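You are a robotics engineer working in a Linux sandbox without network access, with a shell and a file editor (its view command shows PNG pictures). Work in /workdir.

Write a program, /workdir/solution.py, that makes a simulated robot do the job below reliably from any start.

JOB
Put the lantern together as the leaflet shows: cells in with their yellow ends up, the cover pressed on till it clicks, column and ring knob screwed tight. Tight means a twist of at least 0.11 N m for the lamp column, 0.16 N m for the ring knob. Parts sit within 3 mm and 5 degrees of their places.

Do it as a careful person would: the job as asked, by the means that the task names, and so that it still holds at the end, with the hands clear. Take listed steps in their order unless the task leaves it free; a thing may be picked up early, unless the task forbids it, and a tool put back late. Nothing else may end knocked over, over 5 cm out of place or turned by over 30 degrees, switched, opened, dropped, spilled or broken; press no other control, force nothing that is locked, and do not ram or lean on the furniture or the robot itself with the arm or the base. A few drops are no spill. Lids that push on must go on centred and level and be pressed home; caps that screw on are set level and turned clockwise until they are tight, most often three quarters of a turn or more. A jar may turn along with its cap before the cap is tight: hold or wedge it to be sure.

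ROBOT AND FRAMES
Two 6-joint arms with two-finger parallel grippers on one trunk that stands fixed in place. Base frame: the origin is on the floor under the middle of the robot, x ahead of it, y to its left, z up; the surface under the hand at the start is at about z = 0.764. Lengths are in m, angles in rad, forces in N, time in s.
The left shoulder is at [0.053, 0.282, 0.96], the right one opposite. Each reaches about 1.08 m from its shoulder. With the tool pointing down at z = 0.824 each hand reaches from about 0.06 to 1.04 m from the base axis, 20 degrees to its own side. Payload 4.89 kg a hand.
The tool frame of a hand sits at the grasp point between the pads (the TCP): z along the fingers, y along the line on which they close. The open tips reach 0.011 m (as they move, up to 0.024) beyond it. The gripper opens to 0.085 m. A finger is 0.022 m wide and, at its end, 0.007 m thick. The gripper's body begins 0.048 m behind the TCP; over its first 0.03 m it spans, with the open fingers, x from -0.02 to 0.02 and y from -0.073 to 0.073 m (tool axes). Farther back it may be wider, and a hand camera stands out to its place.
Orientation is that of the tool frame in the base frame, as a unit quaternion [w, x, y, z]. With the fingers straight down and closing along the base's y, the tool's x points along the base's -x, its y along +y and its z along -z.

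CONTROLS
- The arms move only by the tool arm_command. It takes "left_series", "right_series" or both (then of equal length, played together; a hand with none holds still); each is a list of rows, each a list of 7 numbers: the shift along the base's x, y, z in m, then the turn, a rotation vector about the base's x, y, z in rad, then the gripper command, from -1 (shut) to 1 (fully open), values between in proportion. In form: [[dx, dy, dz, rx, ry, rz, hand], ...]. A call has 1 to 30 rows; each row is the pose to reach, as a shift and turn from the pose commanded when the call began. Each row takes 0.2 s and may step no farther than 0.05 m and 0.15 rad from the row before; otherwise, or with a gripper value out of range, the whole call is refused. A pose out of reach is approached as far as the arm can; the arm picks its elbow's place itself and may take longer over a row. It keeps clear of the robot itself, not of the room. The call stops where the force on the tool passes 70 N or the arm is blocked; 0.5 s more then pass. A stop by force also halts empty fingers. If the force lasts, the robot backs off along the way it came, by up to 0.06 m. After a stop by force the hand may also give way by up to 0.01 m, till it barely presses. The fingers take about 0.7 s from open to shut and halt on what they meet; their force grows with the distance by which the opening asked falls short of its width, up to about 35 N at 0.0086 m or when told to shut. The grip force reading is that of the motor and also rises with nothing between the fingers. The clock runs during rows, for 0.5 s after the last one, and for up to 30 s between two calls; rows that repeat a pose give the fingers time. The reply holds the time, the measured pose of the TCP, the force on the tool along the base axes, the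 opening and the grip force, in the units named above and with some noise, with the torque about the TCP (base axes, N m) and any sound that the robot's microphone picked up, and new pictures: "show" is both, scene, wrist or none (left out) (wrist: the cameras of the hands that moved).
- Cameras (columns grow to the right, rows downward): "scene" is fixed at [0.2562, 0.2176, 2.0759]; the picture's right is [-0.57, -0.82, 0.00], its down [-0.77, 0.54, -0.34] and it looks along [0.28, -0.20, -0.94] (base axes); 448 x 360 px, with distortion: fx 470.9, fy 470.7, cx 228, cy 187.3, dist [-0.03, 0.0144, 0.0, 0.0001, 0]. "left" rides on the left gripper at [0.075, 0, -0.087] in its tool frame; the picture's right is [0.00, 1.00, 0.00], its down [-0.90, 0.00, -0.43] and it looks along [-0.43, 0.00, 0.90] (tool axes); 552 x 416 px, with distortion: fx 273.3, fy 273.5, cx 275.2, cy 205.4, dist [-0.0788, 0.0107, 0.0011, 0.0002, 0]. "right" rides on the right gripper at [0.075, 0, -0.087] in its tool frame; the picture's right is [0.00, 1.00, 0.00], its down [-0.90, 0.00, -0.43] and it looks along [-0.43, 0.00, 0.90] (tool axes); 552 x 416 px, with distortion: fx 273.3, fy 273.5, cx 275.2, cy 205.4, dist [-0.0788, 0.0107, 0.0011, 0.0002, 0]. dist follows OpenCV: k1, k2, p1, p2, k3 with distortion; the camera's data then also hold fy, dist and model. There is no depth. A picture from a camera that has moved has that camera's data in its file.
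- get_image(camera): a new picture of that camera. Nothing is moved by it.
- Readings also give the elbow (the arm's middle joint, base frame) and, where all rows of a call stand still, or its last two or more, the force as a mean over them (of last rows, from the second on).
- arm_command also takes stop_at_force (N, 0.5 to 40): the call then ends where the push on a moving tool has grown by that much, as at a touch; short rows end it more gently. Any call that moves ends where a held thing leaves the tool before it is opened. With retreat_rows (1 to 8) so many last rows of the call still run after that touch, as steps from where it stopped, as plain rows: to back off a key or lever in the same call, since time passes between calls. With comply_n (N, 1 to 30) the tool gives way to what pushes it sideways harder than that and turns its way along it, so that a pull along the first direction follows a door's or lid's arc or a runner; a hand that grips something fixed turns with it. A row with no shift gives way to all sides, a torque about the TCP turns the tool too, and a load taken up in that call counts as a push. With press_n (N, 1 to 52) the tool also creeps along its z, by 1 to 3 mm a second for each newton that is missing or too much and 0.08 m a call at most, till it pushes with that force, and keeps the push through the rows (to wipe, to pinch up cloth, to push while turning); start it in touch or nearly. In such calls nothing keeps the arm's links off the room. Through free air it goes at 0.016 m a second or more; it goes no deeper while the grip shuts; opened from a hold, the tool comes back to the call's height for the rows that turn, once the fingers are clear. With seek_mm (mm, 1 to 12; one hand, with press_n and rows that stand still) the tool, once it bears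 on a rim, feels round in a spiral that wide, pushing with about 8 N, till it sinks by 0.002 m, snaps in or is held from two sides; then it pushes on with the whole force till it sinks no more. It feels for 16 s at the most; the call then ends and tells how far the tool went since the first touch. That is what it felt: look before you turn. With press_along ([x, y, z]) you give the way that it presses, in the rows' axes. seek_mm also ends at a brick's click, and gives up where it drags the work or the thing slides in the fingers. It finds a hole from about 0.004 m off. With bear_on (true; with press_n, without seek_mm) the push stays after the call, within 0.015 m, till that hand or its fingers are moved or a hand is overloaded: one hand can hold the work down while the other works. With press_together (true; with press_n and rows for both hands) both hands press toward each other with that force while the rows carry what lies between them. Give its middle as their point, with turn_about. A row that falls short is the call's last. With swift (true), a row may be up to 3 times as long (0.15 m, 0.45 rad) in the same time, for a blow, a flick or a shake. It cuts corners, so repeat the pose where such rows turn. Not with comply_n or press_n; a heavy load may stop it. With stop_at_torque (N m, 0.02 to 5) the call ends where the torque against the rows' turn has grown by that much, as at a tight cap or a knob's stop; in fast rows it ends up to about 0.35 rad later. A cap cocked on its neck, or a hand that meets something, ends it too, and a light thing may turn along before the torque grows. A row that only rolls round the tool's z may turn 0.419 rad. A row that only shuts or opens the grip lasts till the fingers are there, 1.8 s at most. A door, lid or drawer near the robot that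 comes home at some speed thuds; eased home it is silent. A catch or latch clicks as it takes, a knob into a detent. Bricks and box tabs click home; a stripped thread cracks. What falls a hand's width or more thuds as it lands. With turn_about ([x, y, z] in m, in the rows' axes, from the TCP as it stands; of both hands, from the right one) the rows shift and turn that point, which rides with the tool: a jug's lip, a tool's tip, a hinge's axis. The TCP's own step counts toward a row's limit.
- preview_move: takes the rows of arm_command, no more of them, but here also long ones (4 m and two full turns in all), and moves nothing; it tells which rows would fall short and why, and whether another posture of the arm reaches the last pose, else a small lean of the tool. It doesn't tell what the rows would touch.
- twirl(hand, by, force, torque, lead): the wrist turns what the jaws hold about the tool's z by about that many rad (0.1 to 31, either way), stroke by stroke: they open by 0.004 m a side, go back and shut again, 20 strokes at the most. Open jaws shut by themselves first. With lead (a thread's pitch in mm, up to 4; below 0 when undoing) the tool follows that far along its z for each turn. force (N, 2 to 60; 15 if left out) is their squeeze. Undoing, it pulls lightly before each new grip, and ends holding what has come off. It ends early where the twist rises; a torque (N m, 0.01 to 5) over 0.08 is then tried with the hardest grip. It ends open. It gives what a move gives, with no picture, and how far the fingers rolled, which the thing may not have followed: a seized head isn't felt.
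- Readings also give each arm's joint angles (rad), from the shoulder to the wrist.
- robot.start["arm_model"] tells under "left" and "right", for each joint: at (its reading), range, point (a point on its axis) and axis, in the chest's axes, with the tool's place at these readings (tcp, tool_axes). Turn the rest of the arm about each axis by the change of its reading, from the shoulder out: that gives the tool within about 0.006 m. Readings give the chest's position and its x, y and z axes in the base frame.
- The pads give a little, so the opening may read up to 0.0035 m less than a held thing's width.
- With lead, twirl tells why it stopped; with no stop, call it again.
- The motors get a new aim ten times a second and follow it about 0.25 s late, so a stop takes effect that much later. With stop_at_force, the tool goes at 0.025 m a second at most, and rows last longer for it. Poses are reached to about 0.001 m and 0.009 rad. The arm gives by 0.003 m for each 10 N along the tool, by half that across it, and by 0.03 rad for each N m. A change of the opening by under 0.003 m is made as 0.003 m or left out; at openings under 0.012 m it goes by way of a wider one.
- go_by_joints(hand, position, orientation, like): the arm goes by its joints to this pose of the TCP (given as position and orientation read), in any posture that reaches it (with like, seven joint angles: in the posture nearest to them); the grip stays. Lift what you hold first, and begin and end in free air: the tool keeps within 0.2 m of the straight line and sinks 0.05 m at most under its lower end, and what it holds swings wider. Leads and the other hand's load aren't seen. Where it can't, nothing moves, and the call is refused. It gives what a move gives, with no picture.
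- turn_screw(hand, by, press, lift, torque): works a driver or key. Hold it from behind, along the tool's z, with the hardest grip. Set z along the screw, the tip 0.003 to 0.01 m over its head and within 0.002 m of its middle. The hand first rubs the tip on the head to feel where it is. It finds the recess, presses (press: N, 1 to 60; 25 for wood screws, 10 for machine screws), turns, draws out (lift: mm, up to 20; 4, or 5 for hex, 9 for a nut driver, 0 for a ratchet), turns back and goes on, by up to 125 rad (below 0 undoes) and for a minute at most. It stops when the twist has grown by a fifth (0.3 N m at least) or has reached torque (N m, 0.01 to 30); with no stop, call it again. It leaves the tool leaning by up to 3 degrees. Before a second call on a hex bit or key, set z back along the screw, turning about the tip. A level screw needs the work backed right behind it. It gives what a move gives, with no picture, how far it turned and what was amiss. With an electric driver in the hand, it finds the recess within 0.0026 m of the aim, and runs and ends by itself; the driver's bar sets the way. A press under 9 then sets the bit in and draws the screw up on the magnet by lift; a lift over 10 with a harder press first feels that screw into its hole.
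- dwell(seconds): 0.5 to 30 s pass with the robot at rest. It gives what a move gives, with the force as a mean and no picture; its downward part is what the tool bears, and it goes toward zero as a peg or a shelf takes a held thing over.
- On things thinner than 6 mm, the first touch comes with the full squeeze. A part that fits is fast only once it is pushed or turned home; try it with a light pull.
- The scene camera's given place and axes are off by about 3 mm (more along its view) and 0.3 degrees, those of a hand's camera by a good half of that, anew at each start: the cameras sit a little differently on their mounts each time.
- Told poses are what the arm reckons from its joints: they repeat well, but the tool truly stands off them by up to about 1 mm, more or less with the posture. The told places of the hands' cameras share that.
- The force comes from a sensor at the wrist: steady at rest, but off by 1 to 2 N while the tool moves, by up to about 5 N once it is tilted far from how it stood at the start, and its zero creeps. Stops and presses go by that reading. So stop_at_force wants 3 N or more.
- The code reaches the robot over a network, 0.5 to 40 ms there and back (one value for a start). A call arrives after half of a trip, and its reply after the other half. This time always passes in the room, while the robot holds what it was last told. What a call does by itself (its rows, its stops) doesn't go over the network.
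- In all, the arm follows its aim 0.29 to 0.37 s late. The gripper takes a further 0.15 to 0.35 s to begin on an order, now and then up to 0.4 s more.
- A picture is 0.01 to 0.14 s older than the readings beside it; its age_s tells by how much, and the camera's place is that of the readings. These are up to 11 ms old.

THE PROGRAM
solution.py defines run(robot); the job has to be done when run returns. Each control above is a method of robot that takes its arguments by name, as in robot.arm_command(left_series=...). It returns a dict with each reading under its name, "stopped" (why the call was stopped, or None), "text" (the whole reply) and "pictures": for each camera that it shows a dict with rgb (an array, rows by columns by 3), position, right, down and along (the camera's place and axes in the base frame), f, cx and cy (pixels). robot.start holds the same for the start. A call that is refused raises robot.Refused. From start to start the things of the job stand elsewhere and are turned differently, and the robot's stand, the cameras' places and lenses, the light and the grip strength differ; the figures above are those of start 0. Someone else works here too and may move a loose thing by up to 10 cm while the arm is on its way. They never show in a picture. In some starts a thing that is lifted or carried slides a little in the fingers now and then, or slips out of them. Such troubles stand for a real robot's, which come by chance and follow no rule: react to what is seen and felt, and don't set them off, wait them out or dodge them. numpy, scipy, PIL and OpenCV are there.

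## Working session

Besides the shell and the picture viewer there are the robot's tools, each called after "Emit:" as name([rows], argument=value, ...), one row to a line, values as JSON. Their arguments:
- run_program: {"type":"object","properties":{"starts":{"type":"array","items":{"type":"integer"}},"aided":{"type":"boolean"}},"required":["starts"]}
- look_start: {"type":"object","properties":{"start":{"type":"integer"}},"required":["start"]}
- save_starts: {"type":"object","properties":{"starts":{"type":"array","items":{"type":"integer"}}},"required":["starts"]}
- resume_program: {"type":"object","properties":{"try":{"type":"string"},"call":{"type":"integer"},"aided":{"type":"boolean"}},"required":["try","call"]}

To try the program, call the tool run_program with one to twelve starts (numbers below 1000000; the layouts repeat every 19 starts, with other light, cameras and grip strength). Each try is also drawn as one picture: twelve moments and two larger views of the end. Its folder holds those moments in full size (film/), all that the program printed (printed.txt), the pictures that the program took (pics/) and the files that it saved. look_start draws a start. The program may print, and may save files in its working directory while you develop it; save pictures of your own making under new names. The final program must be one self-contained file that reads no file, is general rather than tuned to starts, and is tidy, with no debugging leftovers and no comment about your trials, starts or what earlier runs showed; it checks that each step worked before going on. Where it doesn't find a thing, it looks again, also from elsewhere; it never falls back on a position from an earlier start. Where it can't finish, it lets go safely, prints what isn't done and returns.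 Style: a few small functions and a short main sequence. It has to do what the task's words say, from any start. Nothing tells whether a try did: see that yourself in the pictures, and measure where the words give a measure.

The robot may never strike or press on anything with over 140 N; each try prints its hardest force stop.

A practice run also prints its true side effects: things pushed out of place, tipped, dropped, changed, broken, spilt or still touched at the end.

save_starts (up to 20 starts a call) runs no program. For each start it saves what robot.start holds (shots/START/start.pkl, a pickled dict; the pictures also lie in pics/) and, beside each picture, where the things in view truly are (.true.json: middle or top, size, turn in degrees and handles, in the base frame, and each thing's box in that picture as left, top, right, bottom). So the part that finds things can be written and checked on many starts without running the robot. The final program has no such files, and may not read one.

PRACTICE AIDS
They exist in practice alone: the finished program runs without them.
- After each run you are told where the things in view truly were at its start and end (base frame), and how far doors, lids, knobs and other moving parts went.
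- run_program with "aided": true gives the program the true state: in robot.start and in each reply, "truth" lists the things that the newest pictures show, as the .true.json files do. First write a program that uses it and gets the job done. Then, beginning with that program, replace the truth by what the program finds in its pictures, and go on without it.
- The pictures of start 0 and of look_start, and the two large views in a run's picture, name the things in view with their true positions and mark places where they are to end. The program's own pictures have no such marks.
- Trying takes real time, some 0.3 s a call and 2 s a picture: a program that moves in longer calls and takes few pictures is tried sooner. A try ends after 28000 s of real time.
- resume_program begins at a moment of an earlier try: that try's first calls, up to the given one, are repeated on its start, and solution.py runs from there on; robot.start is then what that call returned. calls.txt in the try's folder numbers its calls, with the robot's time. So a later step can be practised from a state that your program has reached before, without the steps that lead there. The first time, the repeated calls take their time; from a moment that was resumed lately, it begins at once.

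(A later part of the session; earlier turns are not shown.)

```bash
cd /workdir && cat src/5_bench.py src/6_plans.py
```

```text
# ---------------------------------------------------------------- knowing the bench and moving over it

SURVEYS = [[(0.53, 0.33), (0.77, 0.33), (0.77, 0.1), (0.53, 0.1)],
           [(0.45, 0.2), (0.66, 0.42), (0.8, 0.2), (0.66, 0.0)]]


class Bench:
    """What is known: the table, the lantern as built so far (base first) and the loose parts."""

    def __init__(self, robot, steps):
        self.arms = [Arm(robot, "left"), Arm(robot, "right")]
        self.table = Table()
        self.steps, self.lantern, self.loose, self.surveyed = steps, [], [], False
        self.missed = []

    @property
    def to_do(self):
        return self.steps[len(self.lantern[1:]):]

    @property
    def seated(self):
        """The next part as it would be on its seat; each of them if there are several of that kind."""
        return [Part(shape, self.seat(seat)) for shape, seat in self.to_do if shape is self.to_do[0][0]]

    def other(self, arm):
        return self.arms[1 - self.arms.index(arm)]

    @contextmanager
    def attempt(self, tool):
        """Notes the tool pose if there is trouble, so that another one is chosen next time."""
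        try:
            yield
        except Trouble:
            self.missed.append(tool)
            raise

    def has_failed(self, tool):
        return any(np.linalg.norm(tool.p - old.p) < 0.01 and np.linalg.norm(tool.R - old.R) < 0.5 for old in self.missed)

    def cloud(self, arm, without=None, other_at=None):
        """Points on all that this arm has to keep clear of."""
        other = self.other(arm)
        skins = [part.skin for part in self.lantern + self.loose if part is not without]
        return np.vstack([self.table.clutter, other.skin(other_at or other.tool), *skins])

    def travel(self, arm, goal):
        """Takes the hand to the goal: up, across and down, no higher than is needed."""
        cloud, gap = self.cloud(arm), max(arm.gap, arm.grip)

        def risk(tool):
            held = arm.held if np.linalg.norm((tool.p - arm.tool.p)[:2]) > 0.001 else None
            return min(arm.risk(tool, gap, cloud, self.table, held, NEEDED_ROOM / 3), 100)

        floor = min(arm.tool.p[2], goal.p[2]) if arm.held else 0.93
        routes, unavoidable = [], max(risk(arm.tool), risk(goal))
        for z in floor + np.arange(12) * 0.025:
            up, down = arm.climb(arm.tool, z), arm.climb(goal, z)[::-1]
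            legs = [leg for leg in (up[1:], arm.sweep(up[-1], down[0]), down[1:]) if leg]
            poses = [arm.tool, *itertools.chain(*legs)]
            risks = [risk(pose) for a, b in zip(poses, poses[1:]) for pose in between(a, b, 0.021)]
            routes.append((max(risks), sum(risks), legs))
            if max(risks) < min(unavoidable + 0.05, 100) and sum(risks) < 3 * unavoidable + 0.2:
                break
        worst, _, legs = min(routes, key=lambda route: route[1])
        if worst >= 100 > unavoidable:
            raise Trouble(f"there is no clear way for the {arm.side} hand")
        for leg in legs:
            arm.follow(leg)

    def park(self, arm):
        if np.linalg.norm(arm.tool.p - arm.rest.p) > 0.01:
            self.travel(arm, arm.rest)

    def photograph(self, spots, bearing=0.0):
        """Pictures of the table from above, each hand taking its own side."""
        views = []
        for arm in self.arms:
            self.park(self.other(arm))
            arm.grip = OPEN
            for x, y in spots:
                tool = Pose(np.array([x, y * arm.sign, 1.06]), tool_frame(np.pi + bearing * arm.sign))
                self.travel(arm, tool)
                views.append(arm.look())
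        return views

    def calibrate(self, arm):
        """Finds how the hand's camera sits on its mount, from views of the base from several sides."""
        self.park(self.other(arm))
        base, views = self.lantern[0], []
        for bearing, lean in ((1.3, 0), (0, 0.45), (0, 0), (-1.3, 0)):
            R = tool_frame(np.pi + bearing - 0.3 * arm.sign, lean)
            self.travel(arm, Pose(base.pose.p + UP * 0.04 - R @ [-0.027, 0, 0.135], R))
            views.append(arm.look())

        def model(x):
            return [moved(base, np.r_[x[:3], 0, 0, 0, x[3]])], Pose(x[4:7], turn(x[7:]))

        sigma = [0.005, 0.005, 0.0005, 0.1] + [0.002] * 3 + [0.005] * 3
        lantern, fix = model(adjust(model, sigma, views, reaches=(16, 12, 10, 8, 6, 5, 4, 3, 2, 1.5, 1.5)))
        if min(support(lantern, [view]) for view in views) < SURE:
            raise Trouble("the base is not where it was seen")
        self.lantern, arm.camera_fix, arm.calibrated = lantern, fix, True

    def survey(self):
        """Finds the lantern and the parts still wanted; looks from other places if one is missing or faint."""
        views = []
        for spots, bearing in zip(SURVEYS, (0.0, -0.8)):
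            views += self.photograph(spots, bearing)
            seen = (self.table.board or self.table.find(views)) and self.find_lantern(views)
            if not seen:
                continue
            for arm in reversed(self.arms):
                if not arm.calibrated:
                    self.calibrate(arm)
            for view in views:
                view.camera = view.told @ view.arm.camera_fix
            self.find_loose(views)
            if sum(part.sure for part in self.loose) == len(self.to_do):
                break
        if not seen:
            raise Trouble("the board with the base is not to be seen")
        self.surveyed = True

    def find_lantern(self, views):
        def fit(stack, others=()):
            return fit_stack(stack, best_views(views, stack[0].middle), others)

        fits = [fit(self.lantern, self.loose + hiding) for hiding in ([], self.seated[:1])] if self.lantern else []
        if all(score < SURE for score, _ in fits):
            if len(self.lantern) > 1:
                fits.append(fit(relocated(self.lantern, views, self.table.board)))
            else:
                bases = search(BASE, views, self.table, [])
                fits += [fit([self.table.settled(base, 0.2, 0.006) or base]) for base in bases]
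        score, lantern = max(fits, key=lambda fit: fit[0], default=(0.0, []))
        if score > SEEN:
            self.lantern = lantern
        return score > SEEN

    def find_loose(self, views):
        """Finds the parts anew: where they were, on the seat that is next, or anywhere else."""
        wanted = [shape for shape, _ in self.to_do]
        known, self.loose = self.loose + self.seated, []
        for shape in sorted(set(wanted), key=[HOOD, COVER, CELL, COLUMN, KNOB, CONE, GLOBE].index):
            others = self.lantern + self.loose
            fits = [self.refit(part, best_views(views, part.middle, others), others)
                    for part in known if part.shape is shape]
            fits = search(shape, views, self.table, others, wanted.count(shape), fits)
            self.loose += [self.table.settled(fit) or fit for fit in fits]

    def refit(self, part, views, others):
        """A loose part fitted to new pictures, near its old place."""
        flat = self.table.settled(part)
        leeway = {} if flat else {"height": 0.001, "tipping": 0.04}
        return refine(nudged(flat or part, views, others, 0.015), views, others, **leeway)

    def follow_part(self, part, view):
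        """Updates a loose part from a close picture."""
        fit = self.refit(part, [view], [other for other in self.lantern + self.loose if other is not part])
        if fit.score < SEEN:
            raise Trouble(f"the {part.shape.name} is no longer where it was")
        part.pose = fit.pose

    def follow_lantern(self, view, others=()):
        """Updates the lantern from a close picture."""
        score, fit = fit_stack(self.lantern, [view], others)
        if score < SEEN:
            raise Trouble("the lantern is no longer where it was")
        self.lantern = fit

    def confirm(self, part, view):
        """Adds a part to the lantern, if the picture shows it there."""
        score, (*lantern, part) = fit_stack([*self.lantern, part], [view])
        spins = [Part(part.shape, part.pose @ spun(angle)) for angle in np.arange(12) * np.pi / 12]
        if score < SEEN or max(support([spin], [view], lantern) for spin in spins) < FOUND:
            raise Trouble(f"the {part.shape.name} is not seen on the lantern")
        self.lantern = [*lantern, part]

    def seat(self, place):
        return Pose(self.lantern[0].pose.world(place), np.eye(3))

    @property
    def lantern_top(self):
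        return max(part.pose.p[2] + part.shape.length for part in self.lantern)


# ---------------------------------------------------------------- choosing how to take a part

HOVER = 0.05
ABOVE = 0.02  # a part crosses this high over the lantern, as it may have slid down in the fingers


@dataclass
class Grasp:
    """The tool in a part's resting frame, the part's width between the pads and how much wider they open."""
    price: float
    pose: Pose
    width: float
    spare: float = APPROACH


@dataclass
class Plan:
    """One carry: the grasp, and the poses of part and tool at the other end."""
    cost: float
    arm: Arm
    part: Part
    grasp: Grasp
    target: Pose
    tool: Pose

    @property
    def pick(self):
        return resting_frame(self.part) @ self.grasp.pose


def resting_frame(part):
    """The part's own frame; if it lies, spun so that y points up."""
    up = part.pose.R[2]
    return part.pose @ spun(np.arctan2(-up[0], up[1])) if part.lying else part.pose


def standing_grasp(shape, lean):
    """With the lowest corner of the pads at the shape's lowest height."""
    R, x = tool_frame(0, lean), np.clip(0.02 * lean, -0.007, 0.007)
    height = shape.lowest + (0.011 - abs(x)) * abs(np.sin(lean))
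    pose = Pose(UP * height - R @ [x, 0, tip_depth(shape.width)], R)
    return Grasp(2 * abs(lean) + 0.2 * (lean < 0), pose, shape.width)


def lying_grasp(shape, bearing, lean, spot, width, price):
    """Round a spot in a lying part, with the pads a little under it. At bearing 0 they close on its ends."""
    R, bite = turn([-np.pi / 2, 0, 0]) @ tool_frame(bearing, lean), max(0.0065, 0.4 * shape.radius)
    depth = (bite - 0.011 * abs(np.sin(lean))) / np.cos(lean)
    return Grasp(price, Pose(spot - R @ [0, 0, tip_depth(width) - depth], R), width)


def righting_grasps(shape):
    """Slanting grasps of a lying part, with which the hand slants as much once the part stands."""
    return [lying_grasp(shape, np.pi / 2, -0.8 + off, UP * shape.lying_grips[0], shape.width, 3 * abs(off))
            for off in (0, -0.12, 0.13)]


def freeing_grasps(part):
    """Grasps that only serve to move a part to a better place, also from close beside other things."""
    shape = part.shape
    holds = [(np.pi / 2, UP * height, 2 * shape.radius_at(height), 0.5 * k) for k, height in enumerate(shape.lying_grips)]
    if shape.length + APPROACH < OPEN:
        holds += [(0, np.array([x, 0, shape.length / 2]), shape.length, 1.5 + 50 * abs(x)) for x in (0, 0.006, -0.006)]
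    leans = (0, 0.35, -0.35, 0.7, -0.7)
    if part.lying:
        grasps = [lying_grasp(shape, bearing + back, lean, spot, width, price + 2 * abs(lean))
                  for (bearing, spot, width, price), back, lean in itertools.product(holds, (0, np.pi), leans)]
    else:
        grasps = [standing_grasp(shape, lean) for lean in leans]
    return grasps + [replace(grasp, price=grasp.price + 1, spare=0.008) for grasp in grasps]


def way_in(part, tool, extra=0.0):
    """The shift back from a grasp that brings the fingertips clear of the part."""
    way = UP if part.lying else part.pose.axis
    tips = tool.world(hand_points(part.shape.width, 2)[0])
    return way * ((part.skin @ way).max() - (tips @ way).min() + 0.01 + extra)


def cheapest(bench, arm, cloud, options, gap):
    """Of options (price, tool, way back, label), the one whose straight way is least tight: cost and label."""
    best, choice = np.inf, None
    options = [(price + 0.05 * abs(arm.roll(tool)) + 5 * bench.has_failed(tool), tool, way, label)
               for price, tool, way, label in options]
    for price, tool, way, label in sorted(options, key=lambda option: option[0]):
        worst, steps = 0.0, np.linspace(0, 1, int(np.linalg.norm(way) / 0.025) + 2)
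        for t in np.roll(steps, 1):
            if price + worst < best:
                worst = max(worst, arm.risk(tool.shifted(way * t), gap, cloud, bench.table, arm.held))
        if price + worst < best:
            best, choice = price + worst, label
    return best, choice


def best_pick(bench, arm, cloud, part, grasp):
    """The grasp turned about the part's axis to where it has most room."""
    spins = (0, 0.2, -0.2) if part.lying else np.arange(24) * np.pi / 12
    fussy = part.lying or part.shape.ring is not None
    options = []
    for spin in spins:
        turned = replace(grasp, pose=spun(spin) @ grasp.pose)
        tool = resting_frame(part) @ turned.pose
        if not bench.has_failed(tool):
            options.append((2 * fussy * abs(np.sin(spin)), tool, way_in(part, tool, HOVER), turned))
    return cheapest(bench, arm, cloud, options, grasp.width + grasp.spare + 0.002)


def best_plan(bench, part, grasps, targets, rise):
    """The best carry with one of the grasps to one of the targets (price, pose), or None."""
    best = Plan(np.inf, *[None] * 5)
    for arm in bench.arms:
        cloud = bench.cloud(arm, part, bench.other(arm).rest)
        for grasp in grasps:
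            cost = grasp.price + 0.5 * np.linalg.norm(part.middle - arm.shoulder)
            picking, chosen = best_pick(bench, arm, cloud, part, grasp) if cost < best.cost else (np.inf, None)
            if cost + picking < best.cost:
                options = [(price, target @ grasp.pose, UP * rise, target) for price, target in targets]
                placing, target = cheapest(bench, arm, cloud, options, grasp.width + RELEASE)
                if cost + picking + placing < best.cost:
                    best = Plan(cost + picking + placing, arm, part, chosen, target, target @ grasp.pose)
    return best if best.arm else None


def free_spots(bench, part, count=8):
    """Free places on the board, each with a price: best near the part and in easy reach of both arms."""
    board, room = bench.table.board, part.shape.radius + part.shape.length / 4
    spots = board.world(table_grid(0.0, (0, 0), BOARD_HALF - room - 0.01)[::4, ::4].reshape(-1, 3))
    skins = [other.skin for other in bench.lantern + bench.loose if other is not part]
    free = cKDTree(np.vstack([bench.table.clutter, *skins])[:, :2]).query(spots[:, :2])[0] - room
    reach = np.max([np.linalg.norm((spots - arm.shoulder)[:, :2], axis=1) for arm in bench.arms], axis=0)
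    prices = np.linalg.norm(spots - part.middle, axis=1)
    prices += 5 * np.maximum(reach - 0.8, 0) + 10 * np.maximum(0.05 - free, 0)
    chosen = []
    for k in np.argsort(prices):
        if free[k] > 0.015 and all(np.linalg.norm(spots[k] - spot) > 0.045 for _, spot in chosen):
            chosen.append((prices[k], spots[k]))
    return chosen[:count]


def standing_places(bench, part):
    return [(price, upright(spot, spot[2], yaw))
            for price, spot in free_spots(bench, part) for yaw in np.arange(12) * np.pi / 6]


def lying_places(bench, part, righting):
    """Places to lay a part down such that it can be taken from there to stand it up."""
    places = []
    for (price, spot), yaw in itertools.product(free_spots(bench, part, 4), np.arange(12) * np.pi / 6):
        there = Part(part.shape, lying_at(part.shape, spot, spot[2], yaw))
        cost = min(best_pick(bench, arm, bench.cloud(arm, part, bench.other(arm).rest), there, righting)[0]
                   for arm in bench.arms)
        if cost < np.inf:
            places.append((price + cost, there.pose))
    return places


def plan_carry(bench, part, seat):
    """A carry to the seat if there is one; else one that leaves the part handier. Tells which it is."""
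    shape = part.shape
    if not part.lying:
        grasps = [standing_grasp(shape, lean) for lean in shape.leans]
        seats = [(0.0, seat @ spun(yaw)) for yaw in np.arange(24) * np.pi / 12]
        direct = best_plan(bench, part, grasps, seats, bench.lantern_top + ABOVE - seat.p[2])
        return direct or best_plan(bench, part, freeing_grasps(part), standing_places(bench, part), 0.03), bool(direct)
    righting = righting_grasps(shape)
    return (best_plan(bench, part, righting, standing_places(bench, part), 0.03)
            or best_plan(bench, part, freeing_grasps(part), lying_places(bench, part, righting[0]), 0.03)), False
```

```bash
cd /workdir && cat src/7_skills.py; cat dev/wrap.py; cat mk.sh
```

```text
# ---------------------------------------------------------------- the steps

THREAD_PLAY = 0.004  # a part that is not yet screwed home rests this much over its seat
# How far over its seat a part may come to a stop; a cell or the cone is guided there, and settles when let go.
SHORTFALL = {CELL: 0.036, COVER: 0.007, COLUMN: 0.007, CONE: 0.07, GLOBE: 0.008, HOOD: 0.004, KNOB: 0.007}
TIGHTENING = {COLUMN: (0.24, 0.025), KNOB: (0.3, 0.06)}  # twist to aim for, turn per step
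BRACE_GAP = 0.064
TRIES = 8


def take(bench, plan):
    """Comes down on the part, looking twice, and grips it. Gives the way up that clears its place."""
    arm, part = plan.arm, plan.part
    bench.park(bench.other(arm))
    arm.set_grip(plan.grasp.width + plan.grasp.spare)
    bench.travel(arm, plan.pick.shifted(way_in(part, plan.pick, HOVER)))
    bench.follow_part(part, arm.look())
    arm.slide(plan.pick.shifted(way_in(part, plan.pick)))
    bench.follow_part(part, arm.look())
    if arm.touch(plan.pick, force=6):
        raise Trouble(f"the fingers met something over the {part.shape.name}")
    arm.set_grip(0.0)
    if abs(arm.gap - plan.grasp.width) > 0.003:
        raise Trouble(f"the fingers did not close on the {part.shape.name}")
    arm.held, arm.heard = Part(part.shape, plan.pick.inverse() @ part.pose), ""
    bench.loose.remove(part)
    return UP * np.linalg.norm(way_in(part, plan.pick))


def gauge(arm, view):
    """Updates where the part sits in the fingers: as it was gripped, unless it has clearly slid or tipped."""
    tool = view.tool
    part, pads = Part(arm.held.shape, tool @ arm.held.pose), tool.world([0, 0, 0.012])
    ray = unit(part.middle - view.camera.p)
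    axes = np.c_[np.cross(tool.R[:, 1], ray), tool.R[:, 1], ray]

    def fit(guess, leeway):
        sigma = np.r_[0.001 * leeway, 0.0004, 0.0008 * leeway, 0.008, 0.015 * leeway, 0.008, 0.2]
        x = adjust(lambda x: ([moved(guess, x, axes, pads)], None), sigma, [view], reaches=(4, 3, 2, 1.5, 1.5))
        found = moved(guess, x, axes, pads)
        slid, tipped = np.linalg.norm([found.middle - part.middle, found.pose.axis - part.pose.axis], axis=1)
        found.score = support([found], [view]) - 0.01 * leeway - 6 * slid - 0.8 * tipped
        return found

    guesses = [nudged(moved(part, np.array([0, 0, depth, 0, tip, 0, 0]), axes, pads), [view], (), 0.008, axes.T[:1])
               for depth in np.linspace(-0.0075, 0.0075, 7) for tip in np.linspace(-0.12, 0.12, 7)]
    guesses.sort(key=lambda guess: -guess.score)
    best = max([fit(part, 1)] + [fit(guess, 5) for guess in guesses[:8]], key=lambda found: found.score)
    arm.held.pose = tool.inverse() @ best.pose
    return best


def aimed(arm, tool, target):
    """The planned tool pose, mended so that the held part comes to the target."""
    R = swing(tool.R @ arm.held.pose.axis, target.axis) @ tool.R
    return Pose(target.p - R @ arm.held.pose.p, R)


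def withdraw(arm, top):
    """Up until the fingertips are over this height."""
    tips = arm.tool.world(hand_points(arm.gap, 2)[0])[:, 2].min()
    arm.follow(arm.climb(arm.tool, arm.tool.p[2] + max(top + 0.015 - tips, 0.01)))


def set_down(bench, arm, tool, target):
    """Puts the held part down, by touch."""
    bench.travel(arm, aimed(arm, tool, target).shifted(UP * 0.025))
    gauge(arm, arm.look())
    goal = aimed(arm, tool, target)
    arm.slide(goal.shifted(UP * 0.02))
    arm.touch(goal.shifted(UP * -0.015), force=4)
    part = Part(arm.held.shape, arm.tool @ arm.held.pose)
    arm.let_go()
    bench.loose.append(bench.table.settled(part, 0.2, 0.006) or part)
    withdraw(arm, part.skin[:, 2].max())


def bring_beside(bench, arm, over):
    """Carries the part low to beside the lantern, so that it has less far to fall for most of the way."""
    foot = (over @ arm.held.pose).p[2] - BOARD_Z
    options = []
    for bearing, height in itertools.product(np.arange(12) * np.pi / 6, (0.03, 0.07)):
        rise = UP * max(foot - height, 0)
        low = over.shifted(heading(bearing) * (0.085 + arm.held.shape.radius) - rise)
        options.append((10 * np.linalg.norm((low.p - arm.tool.p)[:2]) + 20 * height, low, rise, low))
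    low = cheapest(bench, arm, bench.cloud(arm), options, arm.gap)[1]
    if low:
        bench.travel(arm, low)


def sight(bench, arm, tool, seat, rise):
    """Holds the part over the lantern and finds both in a picture; a wide part is first held beside it."""
    offsets = [rise]
    if arm.held.shape.radius > 0.04:
        goal, cloud = aimed(arm, tool, bench.seat(seat)), bench.cloud(arm)
        asides = [rise + tool.R @ aside * [1, 1, 0] for aside in ([-0.08, 0, 0], [0, 0.1, 0], [0, -0.1, 0], [0.08, 0, 0])]
        risks = [min(arm.risk(goal.shifted(aside), arm.gap, cloud, bench.table), 9) for aside in asides]
        offsets.insert(0, asides[np.argmin(np.round(np.add(risks, 0.3)))])
    for offset in offsets:
        bench.travel(arm, aimed(arm, tool, bench.seat(seat)).shifted(offset))
        view = arm.look()
        bench.follow_lantern(view, [gauge(arm, view)])
    return aimed(arm, tool, bench.seat(seat))


def caught(arm, unloaded):
    """Tries the held part with a light pull; True if it has taken hold, so that the lantern comes along."""
    arm.command([[0, 0, 0.005, 0, 0, 0]] * 5)
    weight = unloaded - arm.push
    arm.touch(arm.tool.shifted(UP * -0.01))
    return weight > 1.8


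def lower(arm, goal):
    """Lowers the held part, feeling for the opening if it stands on a rim. True if it comes to its seat."""
    unloaded = arm.push
    for feel in (False, True):
        if feel:
            arm.press(8, 2, seek_mm=3)
            arm.ease()
        if not arm.touch(arm.tool.shifted(UP * (goal.p[2] - 0.006 - arm.tool.p[2]))):
            return False
        if arm.tool.p[2] - goal.p[2] < SHORTFALL[arm.held.shape] or caught(arm, unloaded):
            return True
    return False


def insert(bench, arm, tool, seat):
    """Brings the held part over the lantern and down onto its seat."""
    rise = UP * (bench.lantern_top + ABOVE - bench.seat(seat).p[2])
    bring_beside(bench, arm, aimed(arm, tool, bench.seat(seat)).shifted(rise))
    for _ in range(3):
        goal = sight(bench, arm, tool, seat, rise)
        arm.slide(goal.shifted(rise - UP * 0.002))
        if lower(arm, goal):
            return
        arm.slide(arm.tool.shifted(UP * (goal.p[2] + rise[2] - arm.tool.p[2])))
    raise Trouble(f"the {arm.held.shape.name} does not go onto its seat")


def press_home(arm):
    """Presses the cover on until it clicks. If nothing is heard, a pull tells whether it had clicked already."""
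    unloaded = arm.push
    for force in (25, 40):
        arm.press(force, 10)
        arm.ease()
        if "snap" in arm.heard or "click" in arm.heard:
            return
    if not caught(arm, unloaded):
        raise Trouble("the cover did not click")


@contextmanager
def braced(bench, arm):
    """Holds the lantern still: the open fingers straddle it and bear on the cover's shoulder."""
    other, options = bench.other(arm), []
    rolled = [other.skin(other.tool @ spun(angle)) for angle in np.arange(1, 8) * np.pi / 4]
    for bearing, lean in itertools.product(np.arange(24) * np.pi / 12, (1.0, 1.1)):
        R = tool_frame(bearing, lean)
        tool = Pose(bench.seat(SHOULDER).p + UP * 0.008 - R @ [0.011, 0, tip_depth(BRACE_GAP)], R)
        options.append((0.0, tool, heading(bearing) * 0.08, (tool, heading(bearing) * 0.08)))
    choice = cheapest(bench, arm, np.vstack([bench.cloud(arm), *rolled]), options, BRACE_GAP)[1]
    if not choice:
        raise Trouble("the other hand can't get at the lantern to hold it")
    (tool, way), arm.grip = choice, BRACE_GAP
    with bench.attempt(tool):
        bench.travel(arm, tool.shifted(way))
        try:
            arm.slide(tool)
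            if not arm.touch(tool.shifted(UP * -0.018), force=4):
                raise Trouble("the other hand did not meet the cover")
            arm.press(15, 3, bear_on=True)
            yield
        finally:
            arm.ease()
            arm.slide(tool)
            arm.slide(tool.shifted(way))


def tighten(arm, shape):
    """Turns on in small steps, with a full grip, until the twist is there; a little less will do if the pads slip."""
    aim, step = TIGHTENING[shape]
    for twist in (aim, 0.9 * aim, 0.8 * aim):
        if arm.roll(arm.tool) > 0.3:
            arm.follow(arm.sweep(arm.tool, arm.tool @ spun(-np.pi)))
        arm.command(np.zeros((4, 6)))
        idle = arm.twist
        arm.set_grip(0.0)
        while arm.twist - idle < twist and arm.roll(arm.tool) < MAX_ROLL - step:
            arm.command([[0, 0, 0, 0, 0, -step]] * 4)
        tight = arm.twist - idle >= twist
        arm.set_grip(shape.width + 2 * APPROACH)
        if tight:
            return
    raise Trouble(f"the {shape.name} does not come tight")


def screw(bench, arm, seat):
    """Takes a fresh, centred grip, runs the part down its thread and tightens it."""
    shape = arm.held.shape
    with braced(bench, bench.other(arm)):
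        arm.let_go()
        centre = bench.seat(seat).p + UP * (THREAD_PLAY + standing_grasp(shape, 0).pose.p[2])
        arm.slide(Pose(centre, swing(arm.tool.axis, -UP) @ arm.tool.R))
        for _ in range(3):
            arm.call(arm.robot.twirl, hand=arm.side, by=12, force=15, torque=0.2, lead=1.25)
            if "twist" in arm.text:
                return tighten(arm, shape)
    raise Trouble(f"the {shape.name} turns without taking the thread")


def fasten(bench, arm, seat):
    """Makes the seated part fast, lets go and checks that it is there."""
    shape = arm.held.shape
    if shape is COVER:
        press_home(arm)
    if shape in TIGHTENING:
        screw(bench, arm, seat)
    else:
        arm.let_go()
    withdraw(arm, max(bench.lantern_top, bench.seat(seat).p[2] + shape.length) + 0.01)
    bench.confirm(Part(shape, bench.seat(seat)), arm.look())


def carry(bench, shape, seat):
    """One carry of a part of this shape; True if that has put it on the lantern. After trouble it is put back."""
    def off_seat(part):
        return np.hypot(*(part.pose.p - bench.seat(seat).p)[:2]) + shape.radius * np.hypot(*part.pose.axis[:2])

    parts = sorted((part for part in bench.loose if part.shape is shape), key=lambda part: (part.lying, off_seat(part)))
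    plans = (plan_carry(bench, part, bench.seat(seat)) for part in parts)
    plan, direct = next((choice for choice in plans if choice[0]), (None, False))
    if not plan:
        raise Trouble(f"no {shape.name} is found that can be taken")
    with bench.attempt(plan.pick):
        arm, way_up = plan.arm, take(bench, plan)
    try:
        if not direct or off_seat(plan.part) > 0.005 or not lower(arm, aimed(arm, arm.tool, bench.seat(seat))):
            arm.slide(arm.tool.shifted(way_up))
            if not direct:
                set_down(bench, arm, plan.tool, plan.target)
                return False
            insert(bench, arm, plan.tool, seat)
    except Trouble:
        if arm.held:
            bench.missed.append(plan.tool)
            set_down(bench, arm, plan.pick, plan.part.pose)
        raise
    fasten(bench, arm, seat)
    return True


def clear_hands(bench):
    """Lets down what is still held, opens the fingers and lifts the hands."""
    for arm in bench.arms:
        if arm.held:
            arm.held = None
            arm.touch(arm.tool.shifted(UP * -0.25))
        if arm.grip == 0:
            arm.set_grip(arm.gap + APPROACH)
        if arm.tool.p[2] < 0.95:
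            arm.play(between(arm.tool, arm.tool.shifted(UP * 0.04)))


def install(bench, shape, seat):
    """Brings one part to its seat, by way of other places if need be; after trouble it looks again."""
    for _ in range(TRIES):
        try:
            if not bench.surveyed:
                bench.survey()
            if any(carry(bench, shape, seat) for _ in range(4)):
                return True
        except Trouble as trouble:
            print(f"Trouble with the {shape.name}: {trouble}.")
            clear_hands(bench)
            bench.surveyed = False
    return False


# Each part with the place of its foot in the base's frame, in the leaflet's order.
SHOULDER = (0, 0, 0.077)
STEPS = [(CELL, (*socket / 1000, 0.006)) for socket in SOCKETS] + [
    (COVER, (0, 0, 0.04)), (COLUMN, (0, 0, 0.089)), (CONE, (0, 0, 0.089)),
    (GLOBE, SHOULDER), (HOOD, (0, 0, 0.166)), (KNOB, (0, 0, 0.192))]


def run(robot):
    bench = Bench(robot, STEPS)
    try:
        for shape, seat in STEPS:
            if not install(bench, shape, seat):
                break
        for arm in bench.arms:
            bench.park(arm)
    except Trouble as trouble:
        print(f"The hands could not be taken clear: {trouble}.")
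    missing = ", ".join(shape.name for shape, _ in bench.to_do)
    print(f"Not on the lantern: {missing}." if missing else "The lantern is together.")


# ======== development logging
import pickle, time, traceback
_N={'rechargeable cell':CELL,'lantern base':BASE,'battery cover':COVER,'lamp column':COLUMN,'reflector cone':CONE,'lantern globe':GLOBE,'lantern hood':HOOD,'ring knob':KNOB}
_S={'truth':[], 'looks':[], 'log':[], 'n':0, 'clock':0}
def _log(*a): _S['log'].append(f"[{_S['n']} {_S['clock']:.0f}s] "+' '.join(str(x) for x in a))
def _r(v,k=1000,d=1): return np.round(np.asarray(v)*k,d).tolist()
def _err(part):
    c=[t for t in _S['truth'] if _N.get(t['name']) is part.shape]
    if not c: return ''
    t=min(c,key=lambda t:np.linalg.norm(t['centre']-part.middle))
    return f"err {_r(part.middle-t['centre'])} tilt {np.degrees(np.arccos(min(1,abs(part.pose.axis[2])))):.1f}/{t['tilt']}"
_DROP=0.0; _WHEN=(15,55); _rng=np.random.default_rng()
def _drop(f,k):
    (key,rows),=[i for i in k.items() if 'series' in i[0]]; o={a:b for a,b in k.items() if a!=key}; arm=_S['bench'].arms[key[0]=='r']
    if not arm.held or arm.grip>0 or not np.any(np.array(rows)[:,:6]): return f(**k)
    if _S.get('held') is not arm.held: _S['held']=arm.held; _S['left']=int(_rng.integers(*_WHEN)) if _rng.random()<_DROP and _S.get('step')!=len(_S['bench'].lantern) else 1e9
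    n=max(_S['left'],0); _S['left']-=len(rows)+2
    if n>=len(rows): return f(**k)
    _S['step']=len(_S['bench'].lantern)
    rows=[r[:6]+[2*min(arm.gap+.008,OPEN)/OPEN-1] if i>=n else r for i,r in enumerate((rows+rows[-1:]*3)[:min(n+3,30)])]
    f(**{key:rows},**o); r=dict(f(**{key:[[0.]*6+[-1.]]})); _S['n']+=1
    r['text']+='\nINDUCED: left the tool'; r['stopped']='induced'; return r
def _unfound(b):
    T={}
    for l in _S['looks'][-8:]:
        for t in l['truth']:
            if t['name'] in _N: T[t['name'],tuple(np.round(t['centre'],3))]=t
    miss=[t for t in T.values() if not any(p.shape is _N[t['name']] and np.linalg.norm(p.middle-t['centre'])<.006 and abs(np.degrees(np.arccos(min(1,p.pose.axis[2])))-t['tilt'])<8 for p in b.lantern+b.loose)]
    return ''.join(f" UNFOUND {_N[t['name']].name} {_r(t['centre'],1,3)} tilt {t['tilt']}" for t in miss)
class _Robot:
    def __init__(s,r): s._r=r; s.start=r.start; s.Refused=r.Refused
    def __getattr__(s,name):
        f=getattr(s._r,name)
        def g(**k):
            r=_drop(f,k) if name=='arm_command' and _DROP and 'press_n' not in k else f(**k); _S['n']+=1; _S['clock']=r.get('clock',_S['clock'])
            if name=='get_image': _S['truth']=r.get('truth') or []
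            else:
                side=k.get('hand') or ('left' if 'left_series' in k else 'right')
                odd=[l[:170] for l in r['text'].split('\n') if not l.startswith(('left','right','chest','clock')) and 'force on the tool changed' not in l]
                opts={a:b for a,b in k.items() if 'series' not in a}
                if odd or opts: _log('   ',name,side[0],opts,'p',_r(r[side+'_position']),'F',r[side+'_ft_force'],'gap',r[side+'_finger_gap'],'STOP' if r['stopped'] else '',odd)
                elif len(k[side+'_series'])==4 and k[side+'_series'][0]==k[side+'_series'][3]: _S['log'][-1]+=f" {r[side+'_ft_torque'][2]}"
            return r
        return g
def _wrap(owner,name,after):
    f=owner[name] if isinstance(owner,dict) else getattr(owner,name)
    def g(*a,**k):
        r=f(*a,**k); after(r,*a); return r
    owner.__setitem__(name,g) if isinstance(owner,dict) else setattr(owner,name,g)
_G=globals()
def _look(v,arm):
    B=_S['bench']; P=lambda ps:[(p.shape.name,p.pose.p,p.pose.R) for p in ps]
    _S['looks'].append(dict(n=_S['n'],side=arm.side,p=arm.tool.p,R=arm.tool.R,gap=arm.gap,fix=(arm.camera_fix.p,arm.camera_fix.R),truth=_S['truth'],
        lens={k:x for k,x in v.lens.items() if k!='rgb'},held=P([arm.held] if arm.held else []),lantern=P(B.lantern),loose=P(B.loose)))
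_wrap(Arm,'look',_look)
_wrap(Bench,'__init__',lambda r,b,*a:_S.__setitem__('bench',b))
_wrap(Bench,'survey',lambda r,b:_log('survey',' '.join('%s %.2f%s'%(p.shape.name,p.score,'~'*bool(p.lying)) for p in b.loose),_unfound(b)))
_wrap(Bench,'calibrate',lambda r,b,a:_log('calib',a.side,_r(a.camera_fix.p),_r(Rotation.from_matrix(a.camera_fix.R).as_rotvec()),_err(b.lantern[0])))
_wrap(Bench,'refit',lambda r,b,p,*a:_log('  refit',p.shape.name,'%.2f'%r.score,'moved',_r(r.middle-p.middle),_err(r)))
_wrap(_G,'fit_stack',lambda r,s,v,o=():_log('  lantern','%.2f'%r[0],'last %.2f'%max([support([Part(p.shape,p.pose@spun(a*np.pi/12))],v,[*o,*r[1][:-1]]) for p in r[1][-1:] for a in range(12 if p.shape is KNOB else 1)],default=0),_r(r[1][0].pose.p),_err(r[1][0])))
_wrap(_G,'gauge',lambda r,a,v:_log('  gauge','%.2f'%r.score,_r(a.held.pose.p),'ax',_r(a.held.pose.axis,1,3),_err(r)))
_wrap(_G,'plan_carry',lambda r,b,p,s:_log('plan',p.shape.name,r[0] and (r[0].arm.side,round(float(r[0].cost),2),'direct' if r[1] else _r(r[0].target.p,1,3),'hand',_r((r[0].grasp.pose.inverse()@resting_frame(p).inverse()@p.pose).p),_r([r[0].grasp.width,r[0].grasp.spare]))))
_wrap(_G,'sight',lambda r,b,a,t,s,z:_log('  goal',_r(r.p)))
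_wrap(_G,'bring_beside',lambda r,b,a,o:_log('  beside',_r(a.tool.p-o.p,d=0)))
_wrap(_G,'caught',lambda r,a,u:_log('  caught',r,u))
_follow=Arm.follow
def _f(s,poses):
    try: _follow(s,poses)
    except Trouble as e:
        if 'short' in str(e): _log('  SHORT goal',_r(poses[-1].p),_r(poses[-1].axis,1,2),'roll %.2f slack %.3f'%(s.roll(poses[-1]),s.links(poses[-1])[1]),'at',_r(s.tool.p),_r(s.tool.axis,1,2),s.text)
        raise
Arm.follow=_f
_print=print
def print(*a): _log('PRINT',*a); _S['said']=a if 'Trouble' in a[0] else _print(f"[{_S['n']}]",*a)
_run=run
def run(robot):
    t0=time.time(); c0=time.process_time()
    try: _run(_Robot(robot))
    except Exception: print(traceback.format_exc()[-900:])
    _print('calls',_S['n'],'clock',round(_S['clock']),'real',round(time.time()-t0),'cpu',round(time.process_time()-c0))
    open('log.txt','w').write('\n'.join(_S['log'])+'\n'); pickle.dump(_S['looks'],open('looks.pkl','wb'))
#!/bin/sh
cd /workdir; if [ "$1" = final ]; then cat src/[0-9]*.py > solution.py; else cat src/[0-9]*.py dev/wrap.py | sed "s/^_DROP=0.0/_DROP=${1:-0.0}/" > solution.py; fi; python -m py_compile solution.py
```

```bash
cd /workdir && cat dev/show.sh dev/sum.sh dev/lib.py dev/survey_test.py; grep -n -E "PRINT|survey|plan globe|refit globe" runs/034_start66/log.txt | cut -c1-220 | tail -50
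```

```text
#!/bin/sh
awk -v a=$2 -v b=$3 '{n=substr($1,2)+0; if(n>=a&&n<=b) print}' /workdir/runs/$1/log.txt | cut -c1-${4:-210}
#!/bin/sh
for r in /workdir/runs/$1*; do echo "== $(basename $r)"; grep "PRINT\|UNFOUND" $r/log.txt | sed 's/ [0-9]*s\] PRINT Trouble with the [a-z]*: the / /; s/ [0-9]*s\] PRINT//; s/ [0-9]*s\] survey.* \(UNFOUND\)/ \1/; s/ out of the fingers//' | tr '\n' ' ' | cut -c1-${2:-700}; echo; done
import glob, pickle, json, sys, time
src=''.join(open(f).read() for f in sorted(glob.glob('/workdir/src/[0-9]*.py')))
exec(compile(src,'solution','exec'))
from PIL import Image
NAMES={'rechargeable cell':CELL,'lantern base':BASE,'battery cover':COVER,'lamp column':COLUMN,'reflector cone':CONE,'lantern globe':GLOBE,'lantern hood':HOOD,'ring knob':KNOB}
def true_part(t,board=None):
    s=NAMES[t['name']]; y=np.radians(t['yaw']); c=np.array(t['centre'])
    if t['tilt']>60: R=turn(UP*y)@turn([np.radians(t['tilt']),0,0])
    elif t['tilt']>2 and board is not None:
        d=c[:2]-board[:2]; k=np.argmax(np.abs(d)-BOARD_HALF); o=np.zeros(3); o[k]=np.sign(d[k])
        R=turn(np.cross(UP,o)*np.radians(t['tilt']))
    else: R=turn(UP*(y+(np.pi/2 if s is BASE else 0)))
    return Part(s,Pose(c-R[:,2]*t['size'][2]/2,R))
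def draw(view,parts,others=(),scale=3,half=70,centre=None):
    im=cv2.resize(np.ascontiguousarray(view.lens['rgb']),None,fx=scale,fy=scale,interpolation=cv2.INTER_CUBIC)
    for p in parts:
        _,px,n=contour(view,p,[o for o in [*others,*parts] if o is not p])
        for u in px: cv2.circle(im,tuple(np.round((u+0.5)*scale-0.5).astype(int).tolist()),1,(0,255,0),-1)
    if half is None: return im[::-1,::-1]
    c=view.project((parts[0].middle if centre is None else centre)[None])[0]*scale
    return cv2.getRectSubPix(im,(int(2*half*scale),)*2,tuple(c.tolist()))[::-1,::-1]
def sheet(ims,cols,f='/workdir/tmp/a.png'):
    ims=list(ims)+[np.zeros_like(ims[0])]*(-len(ims)%cols)
    Image.fromarray(np.vstack([np.hstack(ims[i:i+cols]) for i in range(0,len(ims),cols)])).save(f)

import os
SH={s.name:s for s in NAMES.values()}
class Look:
    def __init__(s,run,d):
        s.__dict__.update(d); s.run=run
        P=lambda ps:[Part(SH[n],Pose(p,R)) for n,p,R in ps]
        s.held,s.lantern,s.loose=P(d['held']),P(d['lantern']),P(d['loose'])
        s.tool=Pose(d['p'],d['R'])
    @cached_property
    def view(s):
        f=s.file; assert s.side in f
        g=colour_gains(np.array(Image.open(f'/workdir/runs/{s.run}/pics/000_{s.side}.png').convert('RGB')))
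        v=View(dict(s.lens,rgb=np.array(Image.open(f).convert('RGB'))),g,s.tool,s.gap); v.camera=v.told@Pose(*s.fix); return v
    def true(s,shape): return [t for t in s.truth if NAMES.get(t['name']) is shape]
def looks(run):
    fs=[f for f in sorted(glob.glob(f'/workdir/runs/{run}/pics/*.png')) if '/000_' not in f]
    ds=pickle.load(open(f'/workdir/runs/{run}/looks.pkl','rb'))
    if len(fs)!=len(ds): print('pics',len(fs),'looks',len(ds))
    return {d['n']:Look(run,dict(d,file=f)) for d,f in zip(ds,fs)}
# replays every first pass of a survey of the logged runs, searching afresh
import sys; sys.path.insert(0,'/workdir/dev')
from lib import *
ORDER=[HOOD, COVER, CELL, COLUMN, KNOB, CONE, GLOBE]
def surveys(L):
    ls=list(L.values()); k=0
    while k<len(ls):
        g=ls[k:k+8]
        if len(g)==8 and all(abs(l.p[2]-1.06)<.003 and l.gap>.08 for l in g): yield g,ls[min(k+8,len(ls)-1)]; k+=8
        else: k+=1
def one(run):
    L=looks(run); last=list(L.values()); fix={s:[l.fix for l in last if l.side==s][-1] for s in('left','right')}; table=Table(); out=[]
    seen=[]
    for g,nxt in surveys(L):
        key=sorted({(t['name'],tuple(np.round(t['centre'],2))) for l in g for t in l.truth if t['name'] in NAMES})
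        if seen.count(key)>1: continue
        seen.append(key)
        t0=time.process_time()
        for l in g: l.fix=fix[l.side]
        views=[l.view for l in g]
        if not table.board: table.find(views); lantern=[l for l in last if l.loose][0].lantern
        else: lantern=nxt.lantern
        T=[]
        for l in g:
            for t in l.truth:
                if t['name'] in NAMES and not any(u['name']==t['name'] and np.linalg.norm(np.subtract(u['centre'],t['centre']))<.005 for u in T): T.append(t)
        T=[t for t in T if np.linalg.norm((t['centre']-lantern[0].pose.p)[:2])>.04 and t['centre'][2]>.7]
        known=list(lantern); row=[]
        for s in ORDER:
            ts=[t for t in T if NAMES[t['name']] is s]
            if not ts: continue
            fs=search(s,views,table,known,len(ts)); ru=[]; known+=fs
            row+=['!!MISS '+s.name]*(len(ts)-len(fs))
            for f in fs:
                t=min(ts,key=lambda t:np.linalg.norm(t['centre']-f.middle)); e=(f.middle-t['centre'])*1000
                tilt=np.degrees(np.arccos(min(1,f.pose.axis[2]))); bad=np.linalg.norm(e)>4 or abs(tilt-t['tilt'])>3
                row+=[f"{s.name[:4]} {f.score:.2f}"+(f" !!{np.round(e).tolist()} {tilt:.0f}/{t['tilt']}" if bad else '')]*bool(bad or not f.sure)
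            if ru: row.append('(%.2f)'%ru[0].score)
        out.append(f"{run[4:]}@{g[0].n} {time.process_time()-t0:.0f}s "+' '.join(row))
        for l in g: del l.view
    return '\n'.join(out)
if __name__=='__main__':
    from multiprocessing import Pool
    cv2.setNumThreads(1)
    with Pool(2) as p:
        for r in p.imap(one,[r for r in sorted(os.listdir('/workdir/runs')) if any(r.startswith(a) for a in sys.argv[1:])]): print(r,flush=True)
111:[258 502s]   refit globe 0.23 moved [9.0, -5.1, -0.2] err [43.3, -58.5, 0.4] tilt 0.0/0
112:[258 502s]   refit globe 0.32 moved [-14.0, -11.0, 0.1] err [-120.1, 187.1, 77.8] tilt 0.7/0
113:[258 502s] survey hood 0.65 knob 0.54~ globe 0.32  UNFOUND globe [0.887, -0.125, 0.819] tilt 0
114:[258 502s] plan globe ('left', 1.01, 'direct', 'hand', [-0.0, 0.0, 87.0], [56.0, 20.0])
115:[262 513s]   refit globe 0.34 moved [-9.6, 5.6, 0.1] err [-129.7, 192.7, 77.9] tilt 2.2/0
116:[264 514s]   refit globe 0.29 moved [1.1, -0.2, 0.2] err [-128.7, 192.4, 78.1] tilt 2.2/0
118:[266 518s] PRINT Trouble with the globe: the fingers did not close on the globe.
123:[285 544s]   refit globe 0.27 moved [13.9, 10.4, 0.3] err [-114.8, 202.9, 78.4] tilt 1.8/0
124:[285 544s]   refit globe 0.29 moved [-13.5, -12.8, 0.3] err [-118.2, 174.4, 78.0] tilt 1.3/0
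125:[285 544s] survey hood 0.65 knob 0.56~ globe 0.29  UNFOUND globe [0.887, -0.125, 0.819] tilt 0
126:[285 544s] plan globe ('left', 1.01, 'direct', 'hand', [-0.0, 0.0, 87.0], [56.0, 20.0])
127:[289 557s]   refit globe 0.35 moved [-5.7, 4.5, 0.2] err [-123.9, 178.9, 78.2] tilt 1.6/0
128:[291 558s]   refit globe 0.34 moved [1.1, -0.1, 0.2] err [-122.8, 178.8, 78.4] tilt 2.8/0
130:[293 563s] PRINT Trouble with the globe: the fingers did not close on the globe.
135:[313 590s]   refit globe 0.31 moved [-3.7, -3.8, 0.2] err [-126.5, 175.0, 78.6] tilt 3.0/0
136:[313 590s]   refit globe 0.24 moved [4.1, 13.2, 0.2] err [-102.6, 189.9, 77.9] tilt 0.9/0
137:[313 590s] survey hood 0.69 knob 0.56~ globe 0.31  UNFOUND globe [0.887, -0.125, 0.819] tilt 0
138:[313 590s] plan globe ('left', 1.03, 'direct', 'hand', [0.0, -0.0, 87.0], [56.0, 20.0])
139:[317 602s]   refit globe 0.33 moved [0.3, 3.0, 0.1] err [-126.2, 178.1, 78.6] tilt 2.9/0
140:[319 603s]   refit globe 0.32 moved [-4.3, 12.7, 0.2] err [-130.5, 190.8, 78.8] tilt 1.8/0
142:[321 607s] PRINT Trouble with the globe: the fingers did not close on the globe.
147:[340 633s]   refit globe 0.28 moved [12.1, 3.7, -0.4] err [-118.4, 194.5, 78.4] tilt 1.0/0
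148:[340 633s]   refit globe 0.26 moved [-8.4, 15.3, 0.4] err [-115.1, 192.1, 78.1] tilt 0.2/0
149:[340 633s] survey hood 0.62 knob 0.50~ globe 0.28  UNFOUND globe [0.887, -0.125, 0.819] tilt 0
150:[340 633s] plan globe ('left', 1.0, 'direct', 'hand', [0.0, 0.0, 87.0], [56.0, 20.0])
151:[344 645s]   refit globe 0.33 moved [-8.1, -14.6, 0.1] err [-126.5, 179.9, 78.6] tilt 1.9/0
152:[346 646s]   refit globe 0.35 moved [-1.0, 0.2, 0.3] err [-127.5, 180.1, 78.9] tilt 2.1/0
154:[348 650s] PRINT Trouble with the globe: the fingers did not close on the globe.
160:[367 675s]   refit globe 0.30 moved [5.5, 4.4, -0.1] err [-122.0, 184.5, 78.8] tilt 2.7/0
161:[367 675s]   refit globe 0.33 moved [-2.8, -16.5, 0.3] err [-113.5, 146.6, 77.8] tilt 0.2/0
162:[367 675s] survey hood 0.52 knob 0.48~ globe 0.33  UNFOUND cell [0.8, 0.045, 0.81] tilt 0 UNFOUND cell [0.759, 0.055, 0.81] tilt 0 UNFOUND globe [0.887, -0.125, 0.819] tilt 0
163:[367 675s] plan globe ('left', 1.0, 'direct', 'hand', [0.0, 0.0, 87.0], [56.0, 20.0])
164:[371 700s]   refit globe 0.29 moved [-12.8, 9.1, -0.0] err [-126.3, 155.7, 77.7] tilt 0.5/0
165:[373 702s]   refit globe 0.27 moved [-11.5, 5.8, 0.0] err [-137.8, 161.6, 77.7] tilt 0.4/0
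167:[375 706s] PRINT Trouble with the globe: the fingers did not close on the globe.
172:[394 731s]   refit globe 0.32 moved [6.4, 2.2, 0.2] err [-131.4, 163.8, 77.9] tilt 1.4/0
173:[394 731s]   refit globe 0.33 moved [-3.3, -16.5, 0.4] err [-114.0, 148.5, 78.0] tilt 1.4/0
174:[394 731s] survey hood 0.69 knob 0.55~ globe 0.33  UNFOUND cell [0.77, 0.015, 0.81] tilt 0 UNFOUND cell [0.759, 0.055, 0.81] tilt 0 UNFOUND globe [0.887, -0.125, 0.819] tilt 0
175:[394 731s] plan globe ('left', 1.03, 'direct', 'hand', [0.0, 0.0, 87.0], [56.0, 20.0])
176:[398 743s]   refit globe 0.37 moved [-15.4, 13.3, 0.1] err [-129.4, 161.8, 78.1] tilt 0.2/0
177:[400 745s]   refit globe 0.34 moved [3.7, -7.2, 0.2] err [-125.8, 154.7, 78.3] tilt 1.4/0
179:[402 748s] PRINT Trouble with the globe: the fingers did not close on the globe.
185:[421 775s]   refit globe 0.31 moved [-13.9, -10.3, 0.3] err [-139.6, 144.4, 78.6] tilt 0.5/0
186:[421 775s]   refit globe 0.28 moved [-14.8, -11.9, 0.4] err [-138.0, 142.2, 77.9] tilt 1.1/0
187:[421 775s] survey hood 0.59 knob 0.54~ globe 0.31  UNFOUND cell [0.758, 0.004, 0.81] tilt 0 UNFOUND cell [0.788, 0.033, 0.81] tilt 0 UNFOUND cell [0.748, 0.044, 0.81] tilt 0 UNFOUND globe [0.887, -0.125, 0.819] tilt 
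188:[421 775s] plan globe ('left', 0.96, 'direct', 'hand', [0.0, -0.0, 87.0], [56.0, 20.0])
189:[425 802s]   refit globe 0.37 moved [-1.8, 0.0, 0.2] err [-141.4, 144.4, 78.7] tilt 1.2/0
190:[427 803s]   refit globe 0.31 moved [4.7, -4.4, 0.0] err [-136.8, 140.0, 78.8] tilt 1.0/0
192:[429 807s] PRINT Trouble with the globe: the fingers did not close on the globe.
193:[432 814s] PRINT Not on the lantern: globe, hood, knob.
```

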